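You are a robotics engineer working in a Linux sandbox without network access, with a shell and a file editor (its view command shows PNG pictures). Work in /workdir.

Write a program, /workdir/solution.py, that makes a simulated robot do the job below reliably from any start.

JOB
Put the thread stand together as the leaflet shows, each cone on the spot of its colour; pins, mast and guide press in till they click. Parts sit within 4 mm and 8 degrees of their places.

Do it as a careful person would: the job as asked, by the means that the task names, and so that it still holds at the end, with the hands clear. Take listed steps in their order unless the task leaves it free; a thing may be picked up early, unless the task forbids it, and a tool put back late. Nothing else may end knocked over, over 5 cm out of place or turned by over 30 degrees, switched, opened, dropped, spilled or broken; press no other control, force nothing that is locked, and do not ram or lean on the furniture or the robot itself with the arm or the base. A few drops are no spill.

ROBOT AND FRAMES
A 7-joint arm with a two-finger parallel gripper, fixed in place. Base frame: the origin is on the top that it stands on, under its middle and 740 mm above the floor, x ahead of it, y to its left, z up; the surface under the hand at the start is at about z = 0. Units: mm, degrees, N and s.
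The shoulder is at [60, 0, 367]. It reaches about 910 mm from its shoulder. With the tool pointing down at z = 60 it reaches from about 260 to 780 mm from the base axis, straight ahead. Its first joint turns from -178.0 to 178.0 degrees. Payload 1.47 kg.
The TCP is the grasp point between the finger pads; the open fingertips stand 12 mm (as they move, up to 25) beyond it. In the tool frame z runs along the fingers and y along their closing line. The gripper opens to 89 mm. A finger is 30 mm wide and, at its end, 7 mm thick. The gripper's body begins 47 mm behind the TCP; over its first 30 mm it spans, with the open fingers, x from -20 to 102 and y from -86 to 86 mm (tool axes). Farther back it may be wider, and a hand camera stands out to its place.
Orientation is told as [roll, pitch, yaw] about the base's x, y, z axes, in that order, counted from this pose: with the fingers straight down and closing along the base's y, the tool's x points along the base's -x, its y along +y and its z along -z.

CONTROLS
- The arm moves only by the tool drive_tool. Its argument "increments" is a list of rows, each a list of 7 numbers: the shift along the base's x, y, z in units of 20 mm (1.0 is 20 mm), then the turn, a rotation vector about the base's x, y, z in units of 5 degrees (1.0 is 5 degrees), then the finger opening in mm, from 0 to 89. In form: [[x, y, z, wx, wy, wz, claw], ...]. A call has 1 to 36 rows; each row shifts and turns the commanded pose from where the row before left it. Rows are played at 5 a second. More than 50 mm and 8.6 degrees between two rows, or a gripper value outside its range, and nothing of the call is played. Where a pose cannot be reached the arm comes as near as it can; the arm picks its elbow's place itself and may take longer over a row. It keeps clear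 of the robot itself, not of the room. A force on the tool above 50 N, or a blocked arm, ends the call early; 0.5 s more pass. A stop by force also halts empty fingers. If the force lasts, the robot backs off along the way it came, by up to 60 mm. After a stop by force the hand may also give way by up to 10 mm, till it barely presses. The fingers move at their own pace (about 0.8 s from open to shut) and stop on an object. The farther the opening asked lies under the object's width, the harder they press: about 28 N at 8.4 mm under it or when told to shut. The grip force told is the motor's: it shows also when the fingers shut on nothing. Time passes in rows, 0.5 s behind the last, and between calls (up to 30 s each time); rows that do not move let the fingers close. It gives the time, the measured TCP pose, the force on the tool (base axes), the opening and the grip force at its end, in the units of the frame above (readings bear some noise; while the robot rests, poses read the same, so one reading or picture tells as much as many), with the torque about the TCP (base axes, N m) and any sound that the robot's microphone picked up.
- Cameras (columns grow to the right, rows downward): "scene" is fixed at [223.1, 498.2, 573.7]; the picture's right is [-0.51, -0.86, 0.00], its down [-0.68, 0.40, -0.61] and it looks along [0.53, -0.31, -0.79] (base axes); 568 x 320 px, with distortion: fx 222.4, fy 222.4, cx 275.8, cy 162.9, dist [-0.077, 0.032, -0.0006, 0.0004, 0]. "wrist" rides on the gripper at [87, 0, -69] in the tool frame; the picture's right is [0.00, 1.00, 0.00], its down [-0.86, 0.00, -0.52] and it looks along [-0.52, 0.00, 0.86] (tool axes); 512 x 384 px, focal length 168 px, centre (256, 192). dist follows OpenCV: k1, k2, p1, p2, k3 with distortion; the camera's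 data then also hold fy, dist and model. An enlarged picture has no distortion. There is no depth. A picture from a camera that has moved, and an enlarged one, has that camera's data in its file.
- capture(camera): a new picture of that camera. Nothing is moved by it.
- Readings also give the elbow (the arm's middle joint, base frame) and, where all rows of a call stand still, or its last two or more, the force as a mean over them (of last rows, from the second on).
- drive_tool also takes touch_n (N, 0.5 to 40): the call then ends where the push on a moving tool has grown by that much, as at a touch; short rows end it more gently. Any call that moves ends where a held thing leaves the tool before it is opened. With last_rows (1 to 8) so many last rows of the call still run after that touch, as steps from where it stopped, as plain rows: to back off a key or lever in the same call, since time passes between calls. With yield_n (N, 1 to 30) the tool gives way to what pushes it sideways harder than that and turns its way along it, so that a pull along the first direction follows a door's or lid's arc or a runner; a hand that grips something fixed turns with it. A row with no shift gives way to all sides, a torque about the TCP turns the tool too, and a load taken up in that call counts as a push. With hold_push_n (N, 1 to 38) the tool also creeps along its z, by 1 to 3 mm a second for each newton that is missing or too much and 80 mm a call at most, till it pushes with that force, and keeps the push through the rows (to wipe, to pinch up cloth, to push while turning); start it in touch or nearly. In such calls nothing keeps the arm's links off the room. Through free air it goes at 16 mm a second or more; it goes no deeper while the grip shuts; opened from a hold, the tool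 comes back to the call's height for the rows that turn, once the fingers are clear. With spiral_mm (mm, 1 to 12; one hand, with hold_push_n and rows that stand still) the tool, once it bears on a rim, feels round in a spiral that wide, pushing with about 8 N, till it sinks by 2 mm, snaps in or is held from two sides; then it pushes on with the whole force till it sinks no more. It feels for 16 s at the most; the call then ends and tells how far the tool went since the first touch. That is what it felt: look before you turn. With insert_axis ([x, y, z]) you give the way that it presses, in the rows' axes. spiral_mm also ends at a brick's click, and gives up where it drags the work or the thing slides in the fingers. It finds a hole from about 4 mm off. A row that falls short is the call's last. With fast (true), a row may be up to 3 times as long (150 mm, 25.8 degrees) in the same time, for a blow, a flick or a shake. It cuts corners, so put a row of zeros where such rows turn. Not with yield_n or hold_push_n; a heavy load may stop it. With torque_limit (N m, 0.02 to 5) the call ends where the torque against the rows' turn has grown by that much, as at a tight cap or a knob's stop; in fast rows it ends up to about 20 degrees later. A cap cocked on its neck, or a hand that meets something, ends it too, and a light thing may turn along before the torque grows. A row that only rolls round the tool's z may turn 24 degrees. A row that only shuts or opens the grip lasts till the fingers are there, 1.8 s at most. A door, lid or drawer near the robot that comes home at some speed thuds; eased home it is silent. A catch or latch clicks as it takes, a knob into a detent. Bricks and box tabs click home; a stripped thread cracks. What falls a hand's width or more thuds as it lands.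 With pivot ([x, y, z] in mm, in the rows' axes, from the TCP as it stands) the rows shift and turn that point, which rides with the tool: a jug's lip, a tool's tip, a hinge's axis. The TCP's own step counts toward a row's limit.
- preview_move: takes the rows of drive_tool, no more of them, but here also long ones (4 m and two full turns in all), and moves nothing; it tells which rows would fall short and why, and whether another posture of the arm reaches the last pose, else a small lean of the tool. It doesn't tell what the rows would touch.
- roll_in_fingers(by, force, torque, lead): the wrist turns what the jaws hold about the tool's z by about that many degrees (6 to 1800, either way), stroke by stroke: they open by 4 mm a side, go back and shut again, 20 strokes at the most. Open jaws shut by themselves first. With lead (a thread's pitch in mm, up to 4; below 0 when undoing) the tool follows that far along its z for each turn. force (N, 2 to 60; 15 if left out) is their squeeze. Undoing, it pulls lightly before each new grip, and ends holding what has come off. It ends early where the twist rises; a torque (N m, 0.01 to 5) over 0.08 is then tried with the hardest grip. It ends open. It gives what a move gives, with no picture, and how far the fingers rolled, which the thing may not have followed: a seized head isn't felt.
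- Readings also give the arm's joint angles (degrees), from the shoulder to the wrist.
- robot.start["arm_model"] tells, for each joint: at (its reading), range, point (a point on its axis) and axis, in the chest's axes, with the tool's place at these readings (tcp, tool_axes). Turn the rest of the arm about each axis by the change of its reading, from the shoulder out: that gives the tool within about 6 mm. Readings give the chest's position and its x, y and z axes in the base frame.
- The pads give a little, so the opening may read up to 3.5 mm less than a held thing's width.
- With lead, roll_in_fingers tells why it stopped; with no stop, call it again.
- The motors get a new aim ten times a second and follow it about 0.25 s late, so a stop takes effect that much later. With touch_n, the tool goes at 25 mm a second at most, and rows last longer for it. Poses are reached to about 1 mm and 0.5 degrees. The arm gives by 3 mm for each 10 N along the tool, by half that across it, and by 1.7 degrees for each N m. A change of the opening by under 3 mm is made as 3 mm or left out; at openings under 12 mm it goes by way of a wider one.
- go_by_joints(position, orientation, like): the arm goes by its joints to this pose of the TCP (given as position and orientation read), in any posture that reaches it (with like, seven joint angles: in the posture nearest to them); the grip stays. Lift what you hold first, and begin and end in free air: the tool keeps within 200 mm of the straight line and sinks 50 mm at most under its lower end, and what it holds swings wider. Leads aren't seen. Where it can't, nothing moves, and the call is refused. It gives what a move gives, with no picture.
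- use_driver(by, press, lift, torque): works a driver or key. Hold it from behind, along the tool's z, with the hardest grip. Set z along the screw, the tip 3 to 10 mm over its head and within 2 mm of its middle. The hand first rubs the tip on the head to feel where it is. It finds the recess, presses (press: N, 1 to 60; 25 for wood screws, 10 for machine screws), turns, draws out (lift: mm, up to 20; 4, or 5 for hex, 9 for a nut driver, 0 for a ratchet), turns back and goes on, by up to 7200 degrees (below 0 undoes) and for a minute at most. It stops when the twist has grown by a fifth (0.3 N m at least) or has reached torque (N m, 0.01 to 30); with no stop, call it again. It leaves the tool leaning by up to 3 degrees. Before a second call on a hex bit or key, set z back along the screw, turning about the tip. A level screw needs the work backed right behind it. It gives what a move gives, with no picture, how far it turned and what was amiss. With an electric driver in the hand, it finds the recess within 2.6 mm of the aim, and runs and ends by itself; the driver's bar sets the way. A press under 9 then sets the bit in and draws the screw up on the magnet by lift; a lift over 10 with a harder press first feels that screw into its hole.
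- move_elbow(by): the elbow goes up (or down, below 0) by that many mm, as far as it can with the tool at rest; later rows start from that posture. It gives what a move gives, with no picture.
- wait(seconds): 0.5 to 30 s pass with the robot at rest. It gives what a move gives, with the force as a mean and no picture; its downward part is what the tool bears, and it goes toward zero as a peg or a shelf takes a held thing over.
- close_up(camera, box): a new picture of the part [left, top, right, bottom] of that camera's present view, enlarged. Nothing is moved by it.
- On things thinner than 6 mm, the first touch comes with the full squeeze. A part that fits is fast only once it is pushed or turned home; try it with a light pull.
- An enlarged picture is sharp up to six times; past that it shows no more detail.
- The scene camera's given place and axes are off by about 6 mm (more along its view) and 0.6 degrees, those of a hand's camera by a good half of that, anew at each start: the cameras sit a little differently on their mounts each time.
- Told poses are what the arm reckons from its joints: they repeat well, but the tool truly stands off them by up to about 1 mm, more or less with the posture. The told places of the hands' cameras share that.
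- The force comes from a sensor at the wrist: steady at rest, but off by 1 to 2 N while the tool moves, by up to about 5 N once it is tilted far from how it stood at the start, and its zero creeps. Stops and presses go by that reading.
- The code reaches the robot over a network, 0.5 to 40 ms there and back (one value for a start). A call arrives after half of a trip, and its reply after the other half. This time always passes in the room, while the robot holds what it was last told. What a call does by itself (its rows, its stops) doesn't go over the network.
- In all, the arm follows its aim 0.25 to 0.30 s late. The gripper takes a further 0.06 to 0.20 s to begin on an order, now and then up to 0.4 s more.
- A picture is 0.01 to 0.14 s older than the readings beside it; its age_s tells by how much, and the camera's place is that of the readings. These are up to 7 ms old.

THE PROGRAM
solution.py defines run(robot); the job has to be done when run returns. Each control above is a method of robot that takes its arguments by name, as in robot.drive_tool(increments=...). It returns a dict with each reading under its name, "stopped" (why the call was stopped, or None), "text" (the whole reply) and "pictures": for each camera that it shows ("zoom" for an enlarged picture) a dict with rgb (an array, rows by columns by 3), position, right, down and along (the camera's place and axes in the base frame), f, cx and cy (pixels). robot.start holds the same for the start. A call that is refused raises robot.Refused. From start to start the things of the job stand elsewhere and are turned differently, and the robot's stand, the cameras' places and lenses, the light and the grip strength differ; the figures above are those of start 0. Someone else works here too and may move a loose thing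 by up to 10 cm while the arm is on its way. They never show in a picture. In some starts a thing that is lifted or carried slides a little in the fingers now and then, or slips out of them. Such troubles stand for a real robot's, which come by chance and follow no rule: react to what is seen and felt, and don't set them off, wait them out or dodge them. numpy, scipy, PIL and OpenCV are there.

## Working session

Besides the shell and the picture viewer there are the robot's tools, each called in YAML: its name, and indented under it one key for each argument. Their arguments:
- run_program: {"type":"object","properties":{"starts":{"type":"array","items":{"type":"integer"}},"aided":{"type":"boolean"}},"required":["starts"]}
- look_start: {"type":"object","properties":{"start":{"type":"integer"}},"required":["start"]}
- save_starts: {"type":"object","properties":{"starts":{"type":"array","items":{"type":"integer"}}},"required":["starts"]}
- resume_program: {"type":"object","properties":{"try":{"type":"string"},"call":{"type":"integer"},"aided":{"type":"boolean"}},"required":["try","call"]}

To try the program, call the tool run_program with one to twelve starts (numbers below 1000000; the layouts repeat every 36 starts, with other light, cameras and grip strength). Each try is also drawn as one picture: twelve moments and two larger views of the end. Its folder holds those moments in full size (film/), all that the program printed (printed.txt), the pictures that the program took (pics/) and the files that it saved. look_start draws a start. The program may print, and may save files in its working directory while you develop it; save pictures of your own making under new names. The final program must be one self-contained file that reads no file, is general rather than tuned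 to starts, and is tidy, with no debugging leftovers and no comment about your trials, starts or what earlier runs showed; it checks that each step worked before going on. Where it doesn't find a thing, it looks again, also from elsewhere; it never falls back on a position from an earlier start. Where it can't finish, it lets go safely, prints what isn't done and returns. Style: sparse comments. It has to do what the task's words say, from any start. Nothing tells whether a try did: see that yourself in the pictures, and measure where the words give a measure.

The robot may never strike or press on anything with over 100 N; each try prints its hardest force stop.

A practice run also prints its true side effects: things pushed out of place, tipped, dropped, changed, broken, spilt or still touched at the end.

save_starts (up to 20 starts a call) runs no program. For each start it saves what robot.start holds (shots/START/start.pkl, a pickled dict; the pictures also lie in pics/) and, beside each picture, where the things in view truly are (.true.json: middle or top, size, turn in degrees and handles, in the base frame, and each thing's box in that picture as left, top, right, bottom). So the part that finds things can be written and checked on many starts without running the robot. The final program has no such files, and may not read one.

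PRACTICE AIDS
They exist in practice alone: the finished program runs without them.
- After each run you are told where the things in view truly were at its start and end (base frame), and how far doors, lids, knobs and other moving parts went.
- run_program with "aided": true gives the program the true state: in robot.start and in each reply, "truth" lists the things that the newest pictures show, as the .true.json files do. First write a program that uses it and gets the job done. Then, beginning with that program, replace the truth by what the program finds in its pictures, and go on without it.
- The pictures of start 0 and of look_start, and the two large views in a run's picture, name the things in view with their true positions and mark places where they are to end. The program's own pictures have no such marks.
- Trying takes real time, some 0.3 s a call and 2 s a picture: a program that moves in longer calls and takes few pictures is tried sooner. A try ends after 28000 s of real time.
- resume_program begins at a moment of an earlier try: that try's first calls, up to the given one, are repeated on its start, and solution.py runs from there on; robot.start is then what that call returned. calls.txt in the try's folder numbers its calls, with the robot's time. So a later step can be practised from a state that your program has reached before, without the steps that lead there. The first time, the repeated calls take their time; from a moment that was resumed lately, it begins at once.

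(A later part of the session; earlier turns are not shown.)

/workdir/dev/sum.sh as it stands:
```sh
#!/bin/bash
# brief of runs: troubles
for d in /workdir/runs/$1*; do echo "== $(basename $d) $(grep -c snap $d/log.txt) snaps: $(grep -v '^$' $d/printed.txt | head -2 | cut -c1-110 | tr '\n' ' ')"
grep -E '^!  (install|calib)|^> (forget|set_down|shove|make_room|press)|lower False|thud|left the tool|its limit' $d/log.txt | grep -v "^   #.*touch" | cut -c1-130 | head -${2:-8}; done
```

```bash
cd /workdir; cat dev/src/4_eye.py dev/src/5_find.py
```

```text
# ---------------------------------------------------------------- pictures

CAMERA = shift(87, 0, -69) @ turn("y", -31.15) @ turn("z", 90)
LENS = 1.005
FULL_CONTRAST = {"red": 0.3, "blue": 0.4, "dark": 0.35, "hole": 0.3, "pale": 0.35, "any": 0.3, "mirror": 0.2}
WEIGHT = {"mirror": 0.35}


def tone_of(rgb, tone):
    """How much the colours look like the tone, on a logarithmic scale."""
    r, g, b = np.moveaxis(np.log(rgb + 8), -1, 0)
    if tone == "red":
        return r - g
    if tone == "blue":
        return b - r
    if tone == "dark":
        return 0.5 * np.minimum(b - r, 0.1) - (r + g + b) / 3
    if tone == "hole":
        return -(r + g + b) / 3
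    least = np.minimum(np.minimum(r, g), b)
    return least - 0.7 * (np.maximum(np.maximum(r, g), b) - least)


def lookup(image, pixels):
    flat = (pixels.reshape(-1, pixels.shape[-2], 2) - 0.5).astype(np.float32)
    values = cv2.remap(image, flat, None, cv2.INTER_LINEAR, borderMode=cv2.BORDER_REPLICATE)
    return values.reshape(pixels.shape[:-1] + image.shape[2:])


def blocks(piece, pose, eye, rays, margin, reach=1.0):
    """Which of the rays from the eye meet the piece, grown by the margin, within their reach."""
    planes = piece.planes @ inverse(pose)
    slope = rays @ planes[:, :3].T
    slope[abs(slope) < 1e-9] = 1e-9
    at = -(planes[:, :3] @ eye + planes[:, 3] - margin) / slope
    enter = np.where(slope < 0, at, 0).max(1)
    return enter < np.where(slope > 0, at, np.inf).min(1).clip(max=reach)


class View:
    """A picture of the wrist camera, and the hand as it was in it."""

    def __init__(self, picture, tool, opening, mount):
        self.told = shift(*picture["position"])
        axes = np.c_[picture["right"], picture["down"], picture["along"]]
        self.told[:3, :3] = Rotation.from_matrix(axes).as_matrix()
        self.f, self.centre = LENS * picture["f"], np.array([picture["cx"], picture["cy"]], float)
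        self.image = cv2.GaussianBlur(np.asarray(picture["rgb"], np.uint16) * 256, (0, 0), 0.7)
        self.size = np.array(self.image.shape[1::-1])
        self.tool, self.opening, self.mount = tool, int(opening), mount
        self.mask = self.before = None
        self.things = []

    @property
    def camera(self):
        return self.told @ self.mount

    def colours(self, pixels=None):
        return (self.image if pixels is None else lookup(self.image, pixels)).astype(np.float32) / 256

    def project(self, points, camera=None):
        p = apply(inverse(self.camera if camera is None else camera), points)
        return self.centre + self.f * p[..., :2] / np.maximum(p[..., 2:], 1.0)

    def scale(self, point):
        """Pixels per millimetre at the point."""
        return self.f / max(apply(inverse(self.camera), point)[2], 20.0)

    def within(self, pixels, border=3):
        return ((pixels > border) & (pixels < self.size - border)).all(-1)

    def paint(self, image, corners, value):
        corners = corners[apply(inverse(self.camera), corners)[:, 2] > 10]
        if len(corners) > 2:
            pixels = np.clip(self.project(corners) - 0.5, -30000, 30000).round().astype(np.int32)
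            cv2.fillConvexPoly(image, cv2.convexHull(pixels), value)

    def novelty(self):
        """How much each pixel differs from the earlier picture from this place, but for where parts stood then."""
        grid = np.dstack(np.meshgrid(*map(np.arange, self.size))) + 0.5
        rays = np.dstack([(grid - self.centre) / self.f, np.ones(grid.shape[:2])]) @ self.camera[:3, :3].T
        ground = self.camera[:3, 3] + rays * self.camera[2, 3] / np.maximum(-rays[..., 2:], 0.05)
        old, new = np.log(self.before.colours(self.before.project(ground)) + 8), np.log(self.colours() + 8)
        old += np.median(new - old, axis=(0, 1))
        near = np.ones((3, 3), np.uint8)
        change = np.maximum(new - cv2.dilate(old, near), cv2.erode(old, near) - new).max(2)
        change[self.before.hand_mask() > 0] = 0
        for thing in self.before.things:
            if thing.kind in HEIGHT:
                self.paint(change, apply(thing.pose, part_skin(thing.kind)), 0)
        return np.clip(5 * change - 0.3, 0, 1)

    def hand_mask(self):
        if self.mask is None:
            mask = np.zeros(self.size[::-1], np.uint8)
            pieces = hand_shape(self.opening)
            for piece in pieces[:1] + pieces[6:]:
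                self.paint(mask, apply(self.tool, piece.corners), 1)
            grow = self.f * (0.05 if np.allclose(self.mount, np.eye(4)) else 0.017)
            self.mask = (cv2.distanceTransform(1 - mask, cv2.DIST_L2, 3) < grow).astype(np.uint8)
        return self.mask

    def outline(self, thing, pose, others=()):
        """Visible points on the outlines of the thing's pieces: tone, points, outward normals, half width."""
        eye, found = self.camera[:3, 3], []
        for piece in thing.pieces:
            if piece.tone is None:
                continue
            pixels = self.project(apply(pose, piece.corners))
            hull = cv2.convexHull(pixels.astype(np.float32), returnPoints=False)[:, 0]
            sides = pixels[np.roll(hull, -1)] - pixels[hull]
            lengths = np.linalg.norm(sides, axis=1) + 1e-9
            ends = np.cumsum(lengths)
            n = int(np.clip(ends[-1] / 3, 12, 90))
            along = (np.arange(n) + 0.5) * ends[-1] / n
            k = np.searchsorted(ends, along)
            share = (1 - (ends[k] - along) / lengths[k])[:, None]
            points = piece.corners[hull[k]] * (1 - share) + piece.corners[np.roll(hull, -1)[k]] * share
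            normals = sides[k, ::-1] * (1, -1) / lengths[k, None]
            world = apply(pose, points)
            at = self.project(world)
            keep = self.within(at) & (lookup(self.hand_mask(), at) == 0)
            if not keep.any():
                continue
            beside = np.c_[(at + 1.5 * normals - self.centre) / self.f, np.ones(n)] @ self.camera[:3, :3].T
            for other in thing.pieces:
                if other is not piece and other.solid:
                    keep &= ~blocks(other, pose, eye, world - eye, -0.25)
                    if other.tone in (piece.tone, None) and piece.solid:
                        keep &= ~blocks(other, pose, eye, beside, 0.0, np.inf)
            for other in others:
                for block in other.pieces:
                    if block.solid:
                        keep &= ~blocks(block, other.pose, eye, world - eye, 1.5 if other.kind in HEIGHT else -2.0)
            if keep.any():
                half = cv2.contourArea(pixels[hull].astype(np.float32)) / ends[-1]
                lying = piece.tone in ("mirror", "pale") and pose[2, 2] < 0.7
                found.append(("any" if lying else piece.tone, points[keep], normals[keep], half))
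        return found

    def shows(self, thing, others):
        """Whether enough of the thing would be in sight to tell if it is there."""
        count = sum(len(points) for tone, points, *_ in self.outline(thing, thing.pose, others) if tone != "mirror")
        return count >= 35 and self.scale(thing.middle) > 0.33 and self.within(self.project(thing.middle))

    def contrast(self, tone, inside, outside):
        a, b = self.colours(inside), self.colours(outside)
        if tone in ("mirror", "any"):
            change = np.linalg.norm(np.log((a + 8) / (b + 8)), axis=-1) / 1.7 - 0.03
        else:
            change = tone_of(a, tone) - tone_of(b, tone)
        return np.clip(change / FULL_CONTRAST[tone], 0, 1)

    def edges(self, tone, pixels, normals, reach):
        """How far along each normal the nearest fitting edge lies, and how clear it is."""
        steps = np.arange(-np.ceil(reach), np.ceil(reach) + 0.1, 0.5)
        at = pixels[:, None] + steps[:, None] * normals[:, None]
        n = normals[:, None]
        slope = np.linalg.norm(self.colours(at + 0.7 * n) - self.colours(at - 0.7 * n), axis=-1)
        clear = self.contrast(tone, at - 1.8 * n, at + 1.8 * n)
        peak = (slope[:, 1:-1] >= slope[:, :-2]) & (slope[:, 1:-1] >= slope[:, 2:])
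        merit = (np.sqrt(slope) * clear * np.exp(-(steps / reach) ** 2))[:, 1:-1] * peak
        rows, k = np.arange(len(pixels)), merit.argmax(1) + 1
        a, b, c = slope[rows, k - 1], slope[rows, k], slope[rows, k + 1]
        return steps[k] + 0.25 * np.clip((c - a) / np.maximum(2 * b - a - c, 1e-6), -1, 1), clear[rows, k] * peak[rows, k - 1]


def pose_slopes(pose_of, values):
    """The pose at the values, and at a small step in each of them."""
    return np.array([pose_of(values)] + [pose_of(values + step) for step in 0.01 * np.eye(len(values))])


def match(thing, views, spread, frame=None, others=(), whole=False):
    """Fits the thing's outlines to the views. Returns its pose and the share of the outline that was seen.

    spread tells how far it may be off: three shifts and three turns in the frame.
    With whole, a few clear edges don't make up for outlines that are missing.
    """
    frame = shift(*thing.middle) if frame is None else frame
    free = np.flatnonzero(spread)
    start = inverse(frame) @ thing.pose

    def pose_of(values):
        change = np.zeros(6)
        change[free] = values * np.asarray(spread)[free]
        return frame @ nudge(change) @ start

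    values = np.zeros(len(free))
    random = np.random.default_rng(0)
    for width, count in ((1.0, 1500), (0.3, 600), (0.1, 300)):
        tries = np.vstack([np.zeros(len(free)), random.normal(size=(count, len(free))) * width])
        poses = pose_slopes(pose_of, values)
        scores, total = np.zeros(len(tries)), 1e-9
        for view in views:
            probe = max(1.5, 0.3 * width * max(spread[:3]) * view.scale(thing.middle))
            for tone, points, normals, half in view.outline(thing, poses[0], others):
                points, normals = points[::2], normals[::2]
                at = view.project(apply(poses, points))
                moved = at[0] + np.tensordot(tries, (at[1:] - at[0]) * 100, 1)
                weight = WEIGHT.get(tone, 1)
                scores += weight * view.contrast(tone, moved - min(probe, half) * normals, moved + probe * normals).sum(1)
                total += weight * len(points)
        values = values + tries[np.argmax(scores / total - 0.01 * ((values + tries) ** 2).sum(1))]
    for reach in (1.6, 1.0, 0.6, 0.6):
        poses = pose_slopes(pose_of, values)
        terms = [term for view in views for term in edge_terms(view, thing, poses, [view.camera] * len(poses), reach, others)]
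        if not terms:
            return thing.pose, 0.0
        slopes, misses, weights, tones = map(np.concatenate, zip(*terms))
        change, misses = robust_step(slopes, misses, weights, values)
        values = values + change
    hits = weights * (abs(misses) < 1.5)
    sure = tones != "mirror"
    seen = hits[sure].sum() / max(sure.sum(), 20)
    if whole:
        shares = [hits[tones == tone].mean() / WEIGHT.get(tone, 1) for tone in set(tones) - {"any", "hole"}]
        seen = min(seen, np.mean(shares or 1))
    return pose_of(values), seen


def edge_terms(view, thing, poses, cameras, reach, others=()):
    """For each outline: slopes and misses (in units of the expected error), weights and tones."""
    scale = view.scale(apply(poses[0], (0, 0, HEIGHT.get(thing.kind, 0) / 2)))
    error = 0.45 + 0.12 * scale
    for tone, points, normals, _ in view.outline(thing, poses[0], others):
        at = np.array([view.project(apply(pose, points), camera) for pose, camera in zip(poses, cameras)])
        misses, clear = view.edges(tone, at[0], normals, 1.5 + reach * (1 + scale))
        slopes = ((at[1:] - at[0]) * normals).sum(-1).T * 100
        weights = np.clip(2 * clear - 0.3, 0, 1) * WEIGHT.get(tone, 1)
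        yield slopes / error, misses / error, weights, np.full(len(points), tone)


def robust_step(slopes, misses, weights, values):
    """Least squares that shrugs off stray edges and keeps the values near zero."""
    change = np.zeros(len(values))
    for soft in (6, 4, 2.5, 1.5, 1.2, 1.2):
        w = 0.1 * weights / (1 + ((misses - slopes @ change) / soft) ** 2) ** 2
        change = np.linalg.solve(slopes.T @ (slopes * w[:, None]) + np.eye(len(values)), slopes.T @ (w * misses) - values)
    return change, misses - slopes @ change


def calibrate(base, views, mount):
    """Finds how the camera sits on the hand, from views of the base from several sides."""
    spread = np.array([3, 3, 5, 0.4, 0.4, 0.4, 10, 10, 0.15, 0, 0, 5])
    start, values = base.pose, np.zeros(12)

    def base_of(v):
        return start @ nudge(v[6:] * spread[6:])

    def mount_of(v):
        return nudge(v[:6] * spread[:6])

    for reach in (8, 5, 3, 1.5, 1.0, 0.6):
        mount[:] = mount_of(values)
        poses, mounts = pose_slopes(base_of, values), pose_slopes(mount_of, values)
        terms = [term for view in views for term in edge_terms(view, base, poses, view.told @ mounts, reach)]
        slopes, misses, weights, _ = map(np.concatenate, zip(*terms))
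        change, misses = robust_step(slopes / max(1, reach / 2), misses / max(1, reach / 2), weights, values)
        values = values + change
    mount[:], base.pose = mount_of(values), base_of(values)
    return (weights * (abs(misses) < 1.5)).mean()


# ---------------------------------------------------------------- finding

CELL = 3.0


def leaflet_points(xs, ups):
    return np.array([(x, 0.51 * up, max(up, 0)) for x in xs for up in ups])


# Per kind: a tone, how wide its patches are at most (0: any width; -1: it is absent), and points in them.
SIGNS = {
    "leaflet": [("pale", 0, leaflet_points(range(-200, 201, 50), (9,))),
                ("pale", -1, leaflet_points(range(-200, 201, 50), (-24,))),
                ("pale", 0, leaflet_points((-200, 200), (24, 48))),
                ("pale", -1, leaflet_points((-222, 222), (24, 48)))],
    "base": [*[(colour, 90, ring(22, BASE_TOP, x, 6)) for colour, x in SPOT_X.items()],
             ("pale", 130, box((0,), (-40, -22, 22, 40), (BASE_TOP,)))],
    "board": [("pale", 22, box((-60,), (0,), (24, 104, 104))), ("pale", 22, box((0,), (0,), (24, 104, 104))),
              ("pale", 45, box((60,), (0,), (212,)))],
    "holder": [("dark", 75, axis_points(12, 24, 36)), ("dark", 75, ring(22, 2, n=8))],
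    "guide": [("dark", 45, box((-5, 5), (-6, 6), (12,))),
              ("pale", 14, box((-57, -44, -31, -20, 20, 31, 44, 57), (0,), (17.4,)))],
    "pin": [("new", 22, axis_points(*range(4, 95, 11)))],
    "mast": [("new", 36, axis_points(*range(26, 203, 19))), ("dark", 24, axis_points(16))],
    **{colour: [(colour, 75, axis_points(12, 30, 48, 66, 84)), (colour, 75, ring(16, 12, n=4))] for colour in SPOT_X},
}
# The tilts at which a part may have come to rest: on the table, and on the base or the board.
TILTS = {"pin": ((92, 78, 60, 40, 20, 0), (92, 45, 20, 0)),
         "mast": ((90, 83, 97, 70, 110, 50, 130, 30, 150, 12, 168), (90, 0, 18, 34, 50, 68)),
         "holder": ((0, 111, 180, 25), (0, 111)), "guide": ((0, 90, 180), (0, 90)),
         **{colour: ((0, 95.5, 80, 110, 22), (0, 95.5)) for colour in SPOT_X}}
# The tilts at which a thing rests without leaning on anything.
STEADY = {"holder": (0, 111, 180), "guide": (0, 90, 180), "red": (0, 95.5), "blue": (0, 95.5),
          "base": (0,), "board": (0,), "leaflet": (0,)}


def rests(kind, fallen):
    if not fallen or kind not in TILTS:
        return [np.eye(4)]
    return [shift(z=level) @ tilted(kind, tilt) for level, tilts in zip((0, BASE_TOP), TILTS[kind]) for tilt in tilts]


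class Chart:
    """What the views show at each place of a level field, at any height."""

    def __init__(self, views, known, middle=(330, 0), reach=(660, 860)):
        self.views, self.known = views, known
        self.corner = np.subtract(middle[:2], reach)
        self.size = tuple(int(2 * r / CELL) for r in reach)
        self.pictures, self.layers = {}, {}

    def standing_out(self, view, tone, width, free):
        """How clearly, from 0 to 1, each pixel belongs to a patch of the tone."""
        if tone == "new":
            pale = self.standing_out(view, "pale", width, free)
            return pale if view.before is None else 0.15 * pale + view.novelty() * (0.5 + 0.35 * pale)
        level = tone_of(view.colours(), tone)
        if width <= 0:
            usual = np.median(tone_of(np.array([other.image[::16, ::16] / 256 for other in self.views]), tone))
            level = np.clip(2 * (level - usual) - 0.7, 0, 1)
            return level if width == 0 else 1 - level
        if tone == "dark" and free.any():
            level[free == 0] = np.median(level[free > 0][::7])
        size = int(width * view.f / view.camera[2, 3]) | 1
        smooth = cv2.GaussianBlur(level, (0, 0), max(0.5, size / 40))
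        ground = cv2.morphologyEx(smooth, cv2.MORPH_OPEN, np.ones((size, size), np.uint8), borderType=cv2.BORDER_REFLECT)
        return np.clip((smooth - ground) / FULL_CONTRAST[tone] / 2 - 0.15, 0, 1)

    def picture(self, view, tone, width, raised):
        """The patches and the free pixels: those that neither the hand nor a known thing fills."""
        key = (view, tone, width, raised)
        if key not in self.pictures:
            free = 1 - view.hand_mask()
            for thing in self.known:
                for piece in thing.pieces:
                    if not raised or thing.kind not in ("base", "board") or piece.tone == tone:
                        view.paint(free, apply(thing.pose, piece.corners), 0)
            free = cv2.erode(free, np.ones((5, 5), np.uint8))
            patches = self.standing_out(view, tone, width, free) * free
            self.pictures[key] = (255 * np.dstack([patches, free])).astype(np.uint8)
        return self.pictures[key]

    def layer(self, tone, width, height):
        if (tone, width, height) not in self.layers:
            sums = np.zeros((*self.size[::-1], 2), np.float32)
            plane = np.array([[CELL, 0, self.corner[0]], [0, CELL, self.corner[1]], [0, 0, height], [0, 0, 1]])
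            for view in self.views:
                lens = np.array([[view.f, 0, view.centre[0] - 0.5], [0, view.f, view.centre[1] - 0.5], [0, 0, 1]])
                sums += cv2.warpPerspective(self.picture(view, tone, width, height > BASE_TOP),
                                            lens @ inverse(view.camera)[:3] @ plane, self.size,
                                            flags=cv2.INTER_LINEAR | cv2.WARP_INVERSE_MAP)
            self.layers[tone, width, height] = sums[..., 0] / (sums[..., 1] + 180)
        return self.layers[tone, width, height]

    def scores(self, signs, pose):
        """How well the signs show, for the pose shifted to each place."""
        total = 0
        for tone, width, points in signs:
            some = 0
            for x, y, z in apply(pose, points):
                some = some + np.roll(self.layer(tone, width, 4 * round(z / 4)), (-round(y / CELL), -round(x / CELL)), (0, 1))
            total = total + np.sqrt(some / len(points))
        return (total / len(signs)) ** 2

    def peaks(self, signs, rest, count):
        """The best few poses, with their scores, for a thing that rests like this."""
        points = apply(rest, np.vstack([sign[2] for sign in signs]))
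        rest = shift(*-points[:, :2].mean(0)) @ rest
        span = np.ptp(points[:, :2], axis=0).max()
        yaws = np.linspace(0, 360, int(span / 2) + 1, endpoint=False)
        best, best_yaw = np.zeros((2, *self.size[::-1]), np.float32)
        for yaw in yaws:
            scores = self.scores(signs, turn("z", yaw) @ rest)
            best_yaw[scores > best] = yaw
            best = np.maximum(best, scores)
        best = cv2.GaussianBlur(best, (0, 0), 1.0)
        found = []
        for _ in range(count):
            j, i = np.unravel_index(best.argmax(), best.shape)
            found.append((best[j, i], shift(*self.corner + CELL * np.array([i, j])) @ turn("z", best_yaw[j, i]) @ rest))
            cv2.circle(best, (int(i), int(j)), int(max(40, span / 3) / CELL), 0, -1)
        return found


def views_of(thing, views, count=6):
    """The views that show the thing largest."""
    showing = [view for view in views if view.within(view.project(thing.middle), -10)]
    return sorted(showing, key=lambda view: -view.scale(thing.middle))[:count]


def twins(kind, pose):
    """The pose, and the one that looks much like it."""
    if kind == "pin":
        return [pose, pose @ shift(z=HEIGHT[kind]) @ turn("y", 180)]
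    if kind in TAPERED and abs(pose[2, 2]) < 0.5:
        middle = Thing(kind, pose).middle
        return [pose, shift(*middle) @ turn("z", 180) @ shift(*-middle) @ pose]
    return [pose, pose @ turn("z", 90)] if kind == "mast" else [pose]


def candidates(thing, chart, ways, riders=(), hints=(), guesses=()):
    """Poses that the thing may have, each with the share of its outline that shows, best first.

    Hints are seats that it may be standing in; guesses are poses from other views.
    """
    kind = thing.kind
    peaks = sorted((peak for way in ways for peak in chart.peaks(SIGNS[kind], way, 4)), key=lambda peak: -peak[0])
    starts, middles = [(peaks[0][0], pose) for pose in guesses], []
    for score, pose in peaks:
        middle = Thing(kind, pose).middle
        crowd = sum(np.linalg.norm(middle - other) < 45 for other in middles)
        if score > max(0.15, 0.5 * peaks[0][0]) and crowd < 3 and len(middles) < 9:
            starts.append((score, pose))
            middles.append(middle)
    starts = [(0.6, pose, True) for pose in hints] + [(score, twin, False) for score, pose in starts for twin in twins(kind, pose)]
    found = []
    for score, pose, hinted in starts:
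        guess, spin = Thing(kind, pose, riders), 0 if kind in ROUND else 3
        if hinted:
            frame, spread = pose, (1.5, 1.5, 4, 5, 5, spin)
        elif np.isclose(pose[2, 2], np.cos(np.radians(STEADY.get(kind, ()))), atol=1e-3).any():
            frame, spread = shift(*guess.middle), (8, 8, 0, 0, 0, spin if abs(pose[2, 2]) > 0.99 else 5)
        else:
            frame, spread = pose @ shift(z=HEIGHT[kind] / 2), (3, 3, 6, 4, 4, spin)
        pose, seen = match(guess, views_of(guess, chart.views), spread, frame, chart.known, whole=kind in RODS)
        doubt = sum(apart(pose, place) < 15 for place in thing.missed_at)
        found.append((seen * score ** 0.5 - 0.2 * doubt, seen, pose))
    return [one[1:] for one in sorted(found, key=lambda one: -one[0])]
```

```bash
cd /workdir; n=$(grep -n 'lower False' runs/025_start112/log.txt | head -1 | cut -d: -f1); sed -n "$((n-32)),$((n+62))p" runs/025_start112/log.txt | cut -c1-150
```

```text
   #422 drive [-0.2, 0.2, -1.4] [462.7, 276.0, 120.3] F [0.0, 0.3, 0.4] w 30.4 22.6 
   #423 drive [-0.1, 0.1, -1.4] [462.6, 276.1, 119.1] F [-0.2, 0.6, 0.7] w 30.4 22.0 
   #424 drive [0.0, 0.0, -1.4] [462.8, 276.2, 118.2] F [-0.1, 1.0, 0.5] w 30.4 22.1 
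   #425 drive [-0.1, -0.1, -1.4] [462.3, 275.6, 116.1] F [0.5, 1.1, 0.8] w 30.4 22.6 
< push 9.900000000000006
   #426 drive 16 [462.9, 275.4, 74.7] F [0.5, 1.0, 1.4] w 30.4 27.6 stopped in row 16: the force on the tool changed by as much as was ask
> push 8 12 call 426
   #428 drive [0.0, 0.0, -1.4] [463.0, 276.1, 73.8] F [1.4, 0.2, 1.4] w 30.4 27.0 
   #429 drive [-0.1, -0.5, -1.4] [462.8, 275.5, 72.1] F [2.3, 1.0, 1.7] w 30.4 27.0 
   #430 drive [0.1, -0.1, -1.4] [462.6, 275.7, 71.0] F [2.2, 1.8, 2.1] w 30.4 27.1 
   #431 drive [0.8, 0.4, -0.4] [463.0, 276.0, 70.0] F [1.1, 0.9, 1.8] w 30.4 27.0 
   #432 drive [-0.3, -0.2, -1.4] [463.1, 276.1, 69.8] F [0.4, 0.8, 3.5] w 30.4 27.2 
   #433 drive [-0.4, -0.3, -1.4] [463.1, 276.2, 69.7] F [0.3, 1.1, 5.2] w 30.4 27.1 
   #434 drive [-0.4, -0.4, -1.4] [463.2, 276.5, 69.4] F [0.6, 1.6, 8.4] w 30.4 27.0 
   #435 drive [-0.4, -0.6, -1.1] [463.2, 276.5, 69.4] F [0.3, 2.8, 8.8] w 30.4 26.8 
   #436 drive [0.0, 0.9, -0.4] [463.2, 276.6, 69.3] F [-1.3, 0.4, 11.5] w 30.4 27.0 
   #437 drive [-0.4, -0.1, -0.4] [463.2, 276.6, 69.3] F [-1.0, 0.6, 12.0] w 30.4 27.3 
   #438 drive [0.0, 0.0, -0.6] [463.2, 276.6, 69.3] F [-0.3, 1.1, 13.3] w 30.4 27.0 
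   #439 drive [1.3, 1.9, 6.1] [463.2, 276.6, 69.3] F [1.9, -0.3, 1.4] w 30.4 27.2 
< push 5.200000000000003
> push 8.293477091749931 5 call 439
   #441 drive [0.0, 0.0, -1.2] [463.2, 276.7, 69.3] F [1.2, -1.5, 3.8] w 30.4 27.1 
   #442 drive [-0.5, -0.7, -0.4] [463.2, 276.7, 69.3] F [2.0, 1.2, 3.2] w 30.4 27.0 
   #443 drive [0.0, 0.4, -0.4] [463.2, 276.7, 69.3] F [2.5, 0.6, 4.6] w 30.4 27.2 
   #444 drive [0.3, 0.5, -0.4] [463.2, 276.8, 69.1] F [0.8, -0.7, 6.5] w 30.4 27.2 
   #445 drive [0.3, -0.1, 2.2] [463.2, 276.7, 69.2] F [1.1, 0.9, 1.7] w 30.4 27.1 
< push 0.20000000000000284
 fit v87 n1 holder seen 0.43 at [459.0, 269.6, 46.5] tilt 0 moved [-0.0, -0.1, -1.4] [-0.3, 0.1, 0.0]
 fit v87 n1 holder seen 0.43 at [458.9, 269.5, 46.4] tilt 0 moved [-0.1, -0.5, 13.5] [-0.3, 0.0, -0.0]
 fit v87 n1 holder seen 0.14 at [459.2, 269.9, 22.7] tilt 1 moved [0.2, -0.1, 4.8] [-0.0, -0.1, -0.0]
 fit v87 n1 holder seen 0.55 at [458.5, 269.0, 46.7] tilt 5 moved [-1.5, -2.3, 0.2] [-4.2, 2.6, 0.0]
 fit v87 n1 holder seen 0.53 at [458.3, 268.7, 46.4] tilt 4 moved [-1.4, -2.0, -0.4] [-3.9, 2.3, 0.0]
< lower False
   #448 drive 21 [460.6, 274.4, 153.4] F [-0.1, 0.7, 0.7] w 30.0 27.3 
 fit v88 n1 holder seen 0.45 at [456.4, 267.4, 130.7] tilt 1 moved [-0.0, 0.0, -1.4] [-0.2, 0.1, 0.0]
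 fit v88 n1 holder seen 0.46 at [456.3, 267.4, 130.6] tilt 1 moved [-0.1, -0.2, 13.5] [-0.1, 0.1, 0.0]
 fit v88 n1 holder seen 0.55 at [454.7, 265.0, 128.5] tilt 3 moved [-2.4, -3.8, 26.5] [-2.6, 1.8, 0.0]
 fit v88 n1 holder seen 0.62 at [454.5, 264.5, 128.5] tilt 4 moved [-0.5, -1.1, -0.0] [-1.6, 0.8, 0.0]
 fit v88 n1 holder seen 0.42 at [455.3, 265.9, 130.1] tilt 10 moved [-1.5, -2.6, -0.4] [-4.6, 2.7, 0.0]
   #451 drive [2.8, 3.4, 2.6] [462.7, 278.0, 156.0] F [-0.2, 1.0, 0.7] w 30.0 26.9 
   #452 drive [0.8, -0.0, -0.2] [464.1, 278.1, 156.0] F [0.0, 1.1, 0.5] w 30.0 26.7 
   #453 drive [-0.6, -0.2, -0.2] [464.0, 278.2, 156.0] F [-0.1, 0.8, 0.4] w 30.0 26.9 
> lower holder 21.2 call 453
> push 11.214409829183424 9 call 453
   #455 drive [0.0, 0.0, -1.4] [463.8, 278.0, 153.8] F [0.1, 0.8, 0.4] w 30.0 27.2 
   #456 drive [0.1, 0.1, -1.4] [463.7, 277.8, 152.6] F [-0.1, 1.1, 0.8] w 30.0 27.1 
   #457 drive [0.2, 0.3, -1.4] [463.9, 278.0, 152.5] F [-0.4, 0.5, 3.5] w 30.0 27.2 
   #458 drive [0.1, 0.1, -1.4] [464.7, 278.4, 152.4] F [-0.4, 0.4, 5.1] w 30.0 26.8 
   #459 drive [-0.5, -0.1, -1.1] [465.0, 279.4, 152.3] F [-0.3, 0.4, 8.7] w 30.0 27.0 
   #460 drive [-0.7, -0.8, -0.6] [464.9, 279.1, 152.2] F [-0.3, 1.0, 8.4] w 30.0 26.9 
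   #461 drive [-0.6, -0.6, -0.6] [464.4, 278.5, 152.1] F [0.2, 1.2, 9.7] w 30.0 27.3 
   #462 drive [1.8, 1.4, 4.0] [463.5, 277.6, 150.4] F [-0.3, 0.8, 0.7] w 30.0 26.5 
< push 3.9000000000000057
< lower False
   #463 drive 2 [462.9, 276.9, 157.3] F [-0.3, 0.8, 0.8] w 30.0 26.4 
 fit v89 n1 holder seen 0.43 at [459.5, 270.7, 134.5] tilt 3 moved [0.0, 0.0, -1.1] [-0.1, 0.0, -0.0]
 fit v89 n1 holder seen 0.43 at [459.4, 270.7, 134.4] tilt 3 moved [-0.5, -0.7, 13.8] [-0.1, 0.0, -0.0]
 fit v89 n1 holder seen 0.38 at [459.4, 270.5, 134.3] tilt 3 moved [-1.2, -1.6, 28.6] [-0.2, 0.1, -0.0]
 fit v89 n1 holder seen 0.43 at [459.1, 270.3, 134.7] tilt 1 moved [-1.1, -1.7, 0.2] [-3.4, 2.0, -0.0]
 fit v89 n1 holder seen 0.64 at [457.3, 267.7, 132.1] tilt 2 moved [-0.8, -1.4, 0.3] [-2.2, 1.2, -0.0]
   #466 drive [-1.4, -2.9, -1.0] [461.6, 274.0, 155.9] F [-0.4, 0.7, 0.4] w 30.0 26.4 
> lower holder 21.2 call 466
> push 10.924146247646831 9 call 466
   #468 drive [0.0, 0.0, -1.4] [461.3, 273.9, 154.4] F [0.1, 0.8, 0.2] w 30.0 27.3 
   #469 drive [0.1, 0.1, -1.4] [461.6, 274.2, 153.1] F [-0.1, 0.9, 0.4] w 30.0 27.4 
   #470 drive [-0.1, -0.1, -1.4] [461.6, 274.1, 151.7] F [-0.4, 0.7, 0.4] w 30.0 27.0 
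   #471 drive [-0.1, -0.1, -1.4] [461.5, 274.2, 150.4] F [-0.2, 0.7, 0.7] w 30.0 27.2 
   #472 drive [0.0, -0.1, -1.4] [461.6, 274.2, 148.9] F [-0.1, 0.7, 0.5] w 30.0 26.5 
   #473 drive [-0.1, -0.1, -1.4] [461.9, 274.1, 147.9] F [-0.3, 0.7, 0.5] w 30.0 26.9 
   #474 drive [-0.3, -0.1, -1.4] [461.5, 273.9, 146.4] F [-0.5, 0.6, 0.4] w 30.0 27.2 
   #475 drive [0.0, 0.1, -1.4] [461.5, 273.8, 145.0] F [-0.4, 0.8, 0.8] w 30.0 27.2 
   #476 drive [0.0, 0.1, -1.4] [461.4, 273.8, 143.1] F [-0.2, 0.9, 0.2] w 30.0 27.6 
< push 12.400000000000006
   #477 drive 24 [461.6, 274.2, 129.7] F [0.2, 1.2, 0.1] w 30.0 27.3 stopped in row 7: the force on the tool changed by as much as was aske
> push 8 12 call 477
   #479 drive [0.0, 0.0, -1.4] [461.6, 274.0, 128.6] F [-0.2, 0.9, 0.2] w 30.0 27.4 
   #480 drive [0.0, 0.1, -1.4] [461.7, 274.0, 127.4] F [-0.3, 0.9, 0.3] w 30.0 26.9 
   #481 drive [-0.1, 0.1, -1.4] [461.5, 274.3, 125.9] F [-0.3, 0.9, 1.6] w 30.0 26.6 
   #482 drive [0.1, -0.1, -1.4] [461.5, 274.4, 125.4] F [-0.7, 0.7, 2.4] w 30.0 26.7 
   #483 drive [-0.9, -0.2, -0.4] [460.5, 273.9, 124.0] F [0.5, 0.6, 0.5] w 30.0 26.9 
   #484 drive [0.7, 0.4, -1.4] [460.2, 274.2, 122.3] F [0.0, 1.1, 0.6] w 30.0 26.6 
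   #485 drive [0.9, 0.1, -1.4] [461.3, 274.3, 120.6] F [-1.2, 1.1, 0.2] w 30.0 26.4 
< push 9.099999999999994
   #486 drive 16 [461.8, 274.7, 74.8] F [0.5, 1.1, 0.2] w 30.0 27.1 
> push 10.824146247646826 5 call 486
   #488 drive [0.0, 0.0, -1.2] [461.8, 274.8, 73.8] F [0.2, 1.0, 0.7] w 30.0 27.1 
   #489 drive [0.0, -0.1, -1.1] [462.0, 274.8, 72.8] F [1.8, 2.3, -0.1] w 30.0 27.5 
   #490 drive [-0.1, -0.1, -1.3] [461.8, 274.7, 71.4] F [0.0, 1.3, 2.7] w 30.0 26.6 
   #491 drive [0.0, 0.0, -0.6] [461.8, 274.7, 71.4] F [0.2, 1.1, 2.9] w 30.0 26.4 
   #492 drive [0.0, 0.0, -0.6] [462.0, 275.3, 70.9] F [-0.1, 1.3, 4.2] w 30.0 27.0 
   #493 drive [-0.1, -0.4, -0.6] [462.1, 275.1, 70.9] F [-0.2, 2.2, 4.9] w 30.0 27.0 
   #494 drive [-0.2, 0.9, -0.4] [462.1, 275.2, 70.8] F [0.5, 1.3, 5.1] w 30.0 27.0 
   #495 drive [0.7, 0.2, 1.7] [462.0, 275.2, 70.9] F [0.5, 1.2, 1.2] w 30.0 26.1 
< push 4.1000000000000085
< lower True
```

run_program:
  starts: [118,119,120,121,122,123]

```text
start 118: the program ran to its end; ended at 621 s after 620 calls; force stops 0; side effects: none; picture: runs/026_start118/film.png
truly, at the start (base frame, mm): thread stand base middle [456.0, -66.0, 11.0], turned 168.0 degrees; cone holder middle [493.0, 129.0, 23.0], turned -147.0 degrees; red thread cone middle [783.0, -56.0, 50.0], turned 83.0 degrees; cone holder middle [298.0, 30.0, 23.0], turned -161.0 degrees; blue thread cone middle [661.0, -30.0, 50.0], turned 33.0 degrees; spool pin middle [291.0, 267.0, 57.0], turned -53.0 degrees; spool pin middle [327.0, 219.0, 57.0], turned -53.0 degrees; stand mast middle [363.0, 171.0, 111.0], turned -53.0 degrees; thread guide middle [603.0, -281.0, 11.0], turned 152.0 degrees; parts board middle [327.0, 219.0, 11.0], turned -53.0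 degrees; leaflet middle [635.0, 239.0, 133.0], turned -45.0 degrees
truly, at the end (base frame, mm): thread stand base middle [456.0, -66.0, 11.0], turned 168.0 degrees; cone holder middle [393.0, -52.0, 44.0], turned -169.0 degrees; red thread cone middle [519.0, -79.0, 76.0], turned 172.0 degrees; cone holder middle [519.0, -80.0, 44.0], turned -177.0 degrees; blue thread cone middle [395.0, -51.0, 76.0], turned 66.0 degrees; spool pin middle [519.0, -79.0, 57.0], turned -117.0 degrees; stand mast middle [456.0, -66.0, 110.0], turned -12.0 degrees; thread guide middle [456.0, -66.0, 206.0], turned 168.0 degrees; leaflet middle [635.0, 239.0, 133.0], turned -45.0 degrees
The thread stand is together.

start 119: the program ran to its end; ended at 617 s after 614 calls; force stops 0; side effects: none; picture: runs/026_start119/film.png
truly, at the start (base frame, mm): thread stand base middle [226.0, -228.0, 11.0], turned -93.0 degrees; cone holder middle [62.0, -223.0, 23.0], turned -135.0 degrees; red thread cone middle [356.0, -623.0, 50.0], turned -25.0 degrees; cone holder middle [342.0, -149.0, 23.0], turned 133.0 degrees; blue thread cone middle [102.0, -334.0, 50.0], turned -68.0 degrees; spool pin middle [333.0, 69.0, 57.0], turned -91.0 degrees; spool pin middle [333.0, 9.0, 57.0], turned -91.0 degrees; stand mast middle [332.0, -51.0, 111.0], turned -91.0 degrees; thread guide middle [136.0, -525.0, 11.0], turned 69.0 degrees; leaflet middle [516.0, -257.0, 133.0], turned -87.0 degrees
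truly, at the end (base frame, mm): thread stand base middle [226.0, -228.0, 11.0], turned -93.0 degrees; cone holder middle [223.0, -292.0, 44.0], turned -108.0 degrees; red thread cone middle [231.0, -164.0, 76.0], turned -25.0 degrees; cone holder middle [229.0, -164.0, 44.0], turned 105.0 degrees; blue thread cone middle [224.0, -291.0, 76.0], turned -47.0 degrees; spool pin middle [223.0, -292.0, 56.0], turned -148.0 degrees; stand mast middle [226.0, -228.0, 110.0], turned -93.0 degrees; thread guide middle [226.0, -228.0, 206.0], turned 87.0 degrees; leaflet middle [516.0, -257.0, 133.0], turned -87.0 degrees; parts board middle [333.0, 9.0, 11.0], turned -91.0 degrees
The thread stand is together.

start 120: the program ran to its end; ended at 583 s after 605 calls; force stops 0; side effects: none; picture: runs/026_start120/film.png
truly, at the start (base frame, mm): thread stand base middle [442.0, -23.0, 11.0], turned -47.0 degrees; cone holder middle [337.0, -104.0, 23.0], turned 75.0 degrees; red thread cone middle [682.0, -174.0, 50.0], turned -59.0 degrees; cone holder middle [264.0, 71.0, 23.0], turned -78.0 degrees; blue thread cone middle [581.0, 8.0, 50.0], turned 119.0 degrees; spool pin middle [301.0, 254.0, 57.0], turned -61.0 degrees; spool pin middle [330.0, 202.0, 57.0], turned -61.0 degrees; stand mast middle [360.0, 149.0, 111.0], turned -61.0 degrees; thread guide middle [380.0, -262.0, 11.0], turned -52.0 degrees; leaflet middle [635.0, 169.0, 133.0], turned -45.0 degrees; parts board middle [330.0, 202.0, 11.0], turned -61.0 degrees
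truly, at the end (base frame, mm): thread stand base middle [442.0, -23.0, 11.0], turned -47.0 degrees; cone holder middle [399.0, 23.0, 44.0], turned 159.0 degrees; red thread cone middle [399.0, 22.0, 76.0], turned -61.0 degrees; cone holder middle [487.0, -70.0, 44.0], turned -105.0 degrees; blue thread cone middle [487.0, -70.0, 76.0], turned 118.0 degrees; spool pin middle [487.0, -70.0, 56.0], turned -111.0 degrees; stand mast middle [442.0, -23.0, 110.0], turned -47.0 degrees; thread guide middle [442.0, -23.0, 206.0], turned -47.0 degrees; leaflet middle [635.0, 169.0, 133.0], turned -45.0 degrees; parts board middle [330.0, 202.0, 11.0], turned -61.0 degrees
The thread stand is together.

start 121: the program ran to its end; ended at 637 s after 639 calls; force stops 0; side effects: none; picture: runs/026_start121/film.png
truly, at the start (base frame, mm): thread stand base middle [297.0, -15.0, 11.0], turned 50.0 degrees; cone holder middle [180.0, 108.0, 23.0], turned 9.0 degrees; red thread cone middle [578.0, -5.0, 50.0], turned 173.0 degrees; cone holder middle [136.0, 219.0, 23.0], turned 168.0 degrees; blue thread cone middle [385.0, 183.0, 50.0], turned 7.0 degrees; spool pin middle [222.0, 352.0, 57.0], turned -51.0 degrees; spool pin middle [259.0, 305.0, 57.0], turned -51.0 degrees; stand mast middle [297.0, 259.0, 111.0], turned -51.0 degrees; thread guide middle [456.0, -157.0, 11.0], turned 132.0 degrees
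truly, at the end (base frame, mm): thread stand base middle [297.0, -15.0, 11.0], turned 50.0 degrees; cone holder middle [338.0, 34.0, 44.0], turned -26.0 degrees; red thread cone middle [255.0, -63.0, 76.0], turned 155.0 degrees; cone holder middle [256.0, -64.0, 44.0], turned 72.0 degrees; blue thread cone middle [338.0, 33.0, 76.0], turned 6.0 degrees; spool pin middle [338.0, 34.0, 57.0], turned -122.0 degrees; stand mast middle [297.0, -15.0, 110.0], turned -130.0 degrees; thread guide middle [297.0, -15.0, 206.0], turned -130.0 degrees; leaflet middle [566.0, 237.0, 133.0], turned -44.0 degrees
The thread stand is together.

start 122: the program ran to its end; ended at 733 s after 740 calls; force stops 0; side effects: none; picture: runs/026_start122/film.png
truly, at the start (base frame, mm): thread stand base middle [469.0, 31.0, 11.0], turned -44.0 degrees; cone holder middle [354.0, -60.0, 23.0], turned 8.0 degrees; red thread cone middle [543.0, 116.0, 50.0], turned 122.0 degrees; cone holder middle [329.0, 465.0, 23.0], turned 122.0 degrees; blue thread cone middle [355.0, -206.0, 50.0], turned -35.0 degrees; spool pin middle [222.0, 317.0, 57.0], turned -51.0 degrees; spool pin middle [260.0, 270.0, 57.0], turned -51.0 degrees; stand mast middle [298.0, 223.0, 111.0], turned -51.0 degrees; thread guide middle [771.0, -159.0, 11.0], turned 31.0 degrees
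truly, at the end (base frame, mm): thread stand base middle [469.0, 31.0, 11.0], turned -44.0 degrees; cone holder middle [423.0, 75.0, 44.0], turned 83.0 degrees; red thread cone middle [424.0, 77.0, 76.0], turned 93.0 degrees; cone holder middle [515.0, -13.0, 44.0], turned 56.0 degrees; blue thread cone middle [516.0, -13.0, 76.0], turned 3.0 degrees; spool pin middle [515.0, -13.0, 56.0], turned -110.0 degrees; stand mast middle [469.0, 31.0, 110.0], turned -44.0 degrees; thread guide middle [469.0, 31.0, 206.0], turned -44.0 degrees; leaflet middle [635.0, 239.0, 133.0], turned -45.0 degrees
The thread stand is together.

start 123: the program ran to its end; ended at 627 s after 633 calls; force stops 0; side effects: none; picture: runs/026_start123/film.png
truly, at the start (base frame, mm): thread stand base middle [494.0, 44.0, 11.0], turned -10.0 degrees; cone holder middle [244.0, 218.0, 23.0], turned 164.0 degrees; red thread cone middle [594.0, -150.0, 50.0], turned -160.0 degrees; cone holder middle [187.0, 381.0, 23.0], turned -147.0 degrees; blue thread cone middle [755.0, 3.0, 50.0], turned 131.0 degrees; spool pin middle [304.0, 354.0, 57.0], turned -46.0 degrees; spool pin middle [345.0, 311.0, 57.0], turned -46.0 degrees; stand mast middle [387.0, 267.0, 111.0], turned -46.0 degrees; thread guide middle [289.0, 8.0, 11.0], turned -64.0 degrees; leaflet middle [581.0, 299.0, 133.0], turned -44.0 degrees; parts board middle [345.0, 311.0, 11.0], turned -46.0 degrees
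truly, at the end (base frame, mm): thread stand base middle [494.0, 44.0, 11.0], turned -10.0 degrees; cone holder middle [432.0, 55.0, 44.0], turned 172.0 degrees; red thread cone middle [432.0, 56.0, 76.0], turned -133.0 degrees; cone holder middle [558.0, 33.0, 44.0], turned 142.0 degrees; blue thread cone middle [558.0, 34.0, 76.0], turned 136.0 degrees; spool pin middle [558.0, 33.0, 56.0], turned -92.0 degrees; stand mast middle [494.0, 44.0, 110.0], turned -9.0 degrees; thread guide middle [494.0, 44.0, 206.0], turned -10.0 degrees; leaflet middle [581.0, 299.0, 133.0], turned -44.0 degrees
The thread stand is together.
```

```bash
cd /workdir; dev/sum.sh 026 10
```

```text
== 026_start118 4 snaps: The thread stand is together. 
== 026_start119 4 snaps: The thread stand is together. 
== 026_start120 4 snaps: The thread stand is together. 
== 026_start121 4 snaps: The thread stand is together. 
> press mast call 291
== 026_start122 4 snaps: The thread stand is together. 
> forget guide call 166
!  install Setback something has been moved
> press mast call 348
> forget holder call 390
!  install Setback something has been moved
== 026_start123 4 snaps: The thread stand is together. 
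```

run_program:
  starts: [124,125,126,127,128,129]

```text
start 124: the program ran to its end; ended at 661 s after 684 calls; force stops 0; side effects: none; picture: runs/027_start124/film.png
truly, at the start (base frame, mm): thread stand base middle [386.0, -2.0, 11.0], turned 50.0 degrees; cone holder middle [249.0, 143.0, 23.0], turned -42.0 degrees; red thread cone middle [618.0, -219.0, 50.0], turned -10.0 degrees; cone holder middle [252.0, 344.0, 23.0], turned 112.0 degrees; blue thread cone middle [806.0, -102.0, 50.0], turned -109.0 degrees; spool pin middle [325.0, 263.0, 57.0], turned -68.0 degrees; spool pin middle [348.0, 207.0, 57.0], turned -68.0 degrees; stand mast middle [371.0, 152.0, 111.0], turned -68.0 degrees; thread guide middle [524.0, -57.0, 11.0], turned -155.0 degrees; leaflet middle [611.0, 217.0, 133.0], turned -44.0 degrees; parts board middle [348.0, 207.0, 11.0], turned -68.0 degrees
truly, at the end (base frame, mm): thread stand base middle [386.0, -2.0, 11.0], turned 50.0 degrees; cone holder middle [345.0, -51.0, 44.0], turned -134.0 degrees; red thread cone middle [345.0, -51.0, 76.0], turned -5.0 degrees; cone holder middle [428.0, 46.0, 44.0], turned 55.0 degrees; blue thread cone middle [428.0, 47.0, 76.0], turned 173.0 degrees; spool pin middle [428.0, 46.0, 56.0], turned -99.0 degrees; stand mast middle [386.0, -2.0, 110.0], turned -130.0 degrees; thread guide middle [386.0, -2.0, 206.0], turned -130.0 degrees; parts board middle [348.0, 207.0, 11.0], turned -68.0 degrees; leaflet middle [611.0, 217.0, 133.0], turned -44.0 degrees
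The thread stand is together.

start 125: the program ran to its end; ended at 205 s after 250 calls; force stops 0; side effects: none; picture: runs/027_start125/film.png
truly, at the start (base frame, mm): thread stand base middle [392.0, -108.0, 11.0], turned -3.0 degrees; cone holder middle [617.0, -6.0, 23.0], turned 65.0 degrees; red thread cone middle [540.0, -263.0, 50.0], turned 120.0 degrees; cone holder middle [295.0, 64.0, 23.0], turned 152.0 degrees; blue thread cone middle [709.0, -106.0, 50.0], turned -9.0 degrees; spool pin middle [392.0, 166.0, 57.0], turned -23.0 degrees; spool pin middle [447.0, 143.0, 57.0], turned -23.0 degrees; stand mast middle [502.0, 119.0, 111.0], turned -23.0 degrees; thread guide middle [739.0, -235.0, 11.0], turned 81.0 degrees; parts board middle [447.0, 143.0, 11.0], turned -23.0 degrees; leaflet middle [708.0, 170.0, 133.0], turned -45.0 degrees
truly, at the end (base frame, mm): thread stand base middle [392.0, -108.0, 11.0], turned -3.0 degrees; cone holder middle [617.0, -6.0, 23.0], turned 65.0 degrees; red thread cone middle [540.0, -263.0, 50.0], turned 120.0 degrees; cone holder middle [295.0, 64.0, 23.0], turned 152.0 degrees; blue thread cone middle [709.0, -106.0, 50.0], turned -9.0 degrees; spool pin middle [392.0, 166.0, 57.0], turned -23.0 degrees; spool pin middle [447.0, 143.0, 57.0], turned -23.0 degrees; stand mast middle [502.0, 119.0, 111.0], turned -23.0 degrees; thread guide middle [739.0, -235.0, 11.0], turned 81.0 degrees
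Stopped: the spool pin cannot be found. Not put on: spool pin, spool pin, mast, cone holder, cone holder, red cone, blue cone, thread guide.

start 126: the program ran to its end; ended at 520 s after 513 calls; force stops 0; side effects: none; picture: runs/027_start126/film.png
truly, at the start (base frame, mm): thread stand base middle [385.0, 5.0, 11.0], turned 42.0 degrees; cone holder middle [312.0, 150.0, 23.0], turned -105.0 degrees; red thread cone middle [742.0, -130.0, 50.0], turned -62.0 degrees; cone holder middle [236.0, 427.0, 23.0], turned -56.0 degrees; blue thread cone middle [431.0, 208.0, 50.0], turned -144.0 degrees; spool pin middle [284.0, 345.0, 57.0], turned -43.0 degrees; spool pin middle [328.0, 304.0, 57.0], turned -43.0 degrees; stand mast middle [372.0, 264.0, 111.0], turned -43.0 degrees; thread guide middle [546.0, 76.0, 11.0], turned 136.0 degrees; leaflet middle [586.0, 281.0, 133.0], turned -44.0 degrees; parts board middle [328.0, 304.0, 11.0], turned -43.0 degrees
truly, at the end (base frame, mm): thread stand base middle [385.0, 5.0, 11.0], turned 42.0 degrees; cone holder middle [317.0, 38.0, 25.0], turned -117.0 degrees; red thread cone middle [742.0, -130.0, 50.0], turned -62.0 degrees; cone holder middle [236.0, 427.0, 23.0], turned -56.0 degrees; blue thread cone middle [431.0, 208.0, 50.0], turned -144.0 degrees; spool pin middle [337.0, -38.0, 56.0], turned -125.0 degrees; spool pin middle [433.0, 47.0, 56.0], turned -85.0 degrees; stand mast middle [385.0, 5.0, 110.0], turned -138.0 degrees; thread guide middle [546.0, 76.0, 11.0], turned 136.0 degrees
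Stopped: the cone holder cannot be found. Not put on: cone holder, cone holder, red cone, blue cone, thread guide.

start 127: the program ran to its end; ended at 638 s after 652 calls; force stops 0; side effects: none; picture: runs/027_start127/film.png
truly, at the start (base frame, mm): thread stand base middle [345.0, 3.0, 11.0], turned 173.0 degrees; cone holder middle [272.0, 229.0, 23.0], turned 44.0 degrees; red thread cone middle [577.0, 44.0, 50.0], turned -100.0 degrees; cone holder middle [107.0, 344.0, 23.0], turned 30.0 degrees; blue thread cone middle [497.0, 134.0, 50.0], turned -77.0 degrees; spool pin middle [278.0, 373.0, 57.0], turned -46.0 degrees; spool pin middle [319.0, 330.0, 57.0], turned -46.0 degrees; stand mast middle [361.0, 287.0, 111.0], turned -46.0 degrees; thread guide middle [638.0, -150.0, 11.0], turned -45.0 degrees; leaflet middle [600.0, 275.0, 133.0], turned -45.0 degrees; parts board middle [319.0, 330.0, 11.0], turned -46.0 degrees
truly, at the end (base frame, mm): thread stand base middle [346.0, 3.0, 11.0], turned 173.0 degrees; cone holder middle [410.0, -5.0, 44.0], turned -1.0 degrees; red thread cone middle [409.0, -5.0, 76.0], turned -107.0 degrees; cone holder middle [282.0, 12.0, 44.0], turned -47.0 degrees; blue thread cone middle [282.0, 14.0, 76.0], turned -100.0 degrees; spool pin middle [410.0, -5.0, 56.0], turned -117.0 degrees; stand mast middle [346.0, 3.0, 110.0], turned -7.0 degrees; thread guide middle [346.0, 3.0, 206.0], turned -7.0 degrees
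The thread stand is together.

start 128: the program ran to its end; ended at 761 s after 765 calls; force stops 0; side effects: none; picture: runs/027_start128/film.png
truly, at the start (base frame, mm): thread stand base middle [540.0, -36.0, 11.0], turned 123.0 degrees; cone holder middle [210.0, 58.0, 23.0], turned -94.0 degrees; red thread cone middle [847.0, -98.0, 50.0], turned 39.0 degrees; cone holder middle [288.0, -100.0, 23.0], turned -103.0 degrees; blue thread cone middle [460.0, -162.0, 50.0], turned 153.0 degrees; spool pin middle [336.0, 214.0, 57.0], turned -42.0 degrees; spool pin middle [381.0, 174.0, 57.0], turned -42.0 degrees; stand mast middle [426.0, 134.0, 111.0], turned -42.0 degrees; thread guide middle [525.0, -361.0, 11.0], turned -136.0 degrees
truly, at the end (base frame, mm): thread stand base middle [540.0, -36.0, 11.0], turned 123.0 degrees; cone holder middle [575.0, -90.0, 44.0], turned -148.0 degrees; red thread cone middle [575.0, -88.0, 76.0], turned 147.0 degrees; cone holder middle [504.0, 18.0, 44.0], turned -103.0 degrees; blue thread cone middle [504.0, 18.0, 76.0], turned 134.0 degrees; spool pin middle [575.0, -89.0, 56.0], turned -89.0 degrees; stand mast middle [540.0, -36.0, 110.0], turned -56.0 degrees; thread guide middle [540.0, -36.0, 206.0], turned -57.0 degrees; leaflet middle [625.0, 188.0, 133.0], turned -45.0 degrees; parts board middle [381.0, 174.0, 11.0], turned -42.0 degrees
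The thread stand is together.

start 129: the program ran to its end; ended at 692 s after 704 calls; force stops 0; side effects: none; picture: runs/027_start129/film.png
truly, at the start (base frame, mm): thread stand base middle [377.0, -117.0, 11.0], turned 11.0 degrees; cone holder middle [504.0, 47.0, 23.0], turned -20.0 degrees; red thread cone middle [857.0, -156.0, 50.0], turned 30.0 degrees; cone holder middle [236.0, 3.0, 23.0], turned 155.0 degrees; blue thread cone middle [683.0, -271.0, 50.0], turned 99.0 degrees; spool pin middle [288.0, 203.0, 57.0], turned -43.0 degrees; spool pin middle [332.0, 162.0, 57.0], turned -43.0 degrees; stand mast middle [375.0, 121.0, 111.0], turned -43.0 degrees; thread guide middle [627.0, -116.0, 11.0], turned -49.0 degrees; leaflet middle [657.0, 149.0, 133.0], turned -44.0 degrees; parts board middle [332.0, 162.0, 11.0], turned -43.0 degrees
truly, at the end (base frame, mm): thread stand base middle [378.0, -117.0, 11.0], turned 11.0 degrees; cone holder middle [440.0, -105.0, 44.0], turned -41.0 degrees; red thread cone middle [316.0, -129.0, 76.0], turned 55.0 degrees; cone holder middle [315.0, -130.0, 44.0], turned 84.0 degrees; blue thread cone middle [440.0, -105.0, 76.0], turned -138.0 degrees; spool pin middle [440.0, -105.0, 56.0], turned -90.0 degrees; stand mast middle [378.0, -117.0, 110.0], turned -169.0 degrees; thread guide middle [378.0, -117.0, 206.0], turned 11.0 degrees; parts board middle [332.0, 162.0, 11.0], turned -43.0 degrees
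The thread stand is together.
```

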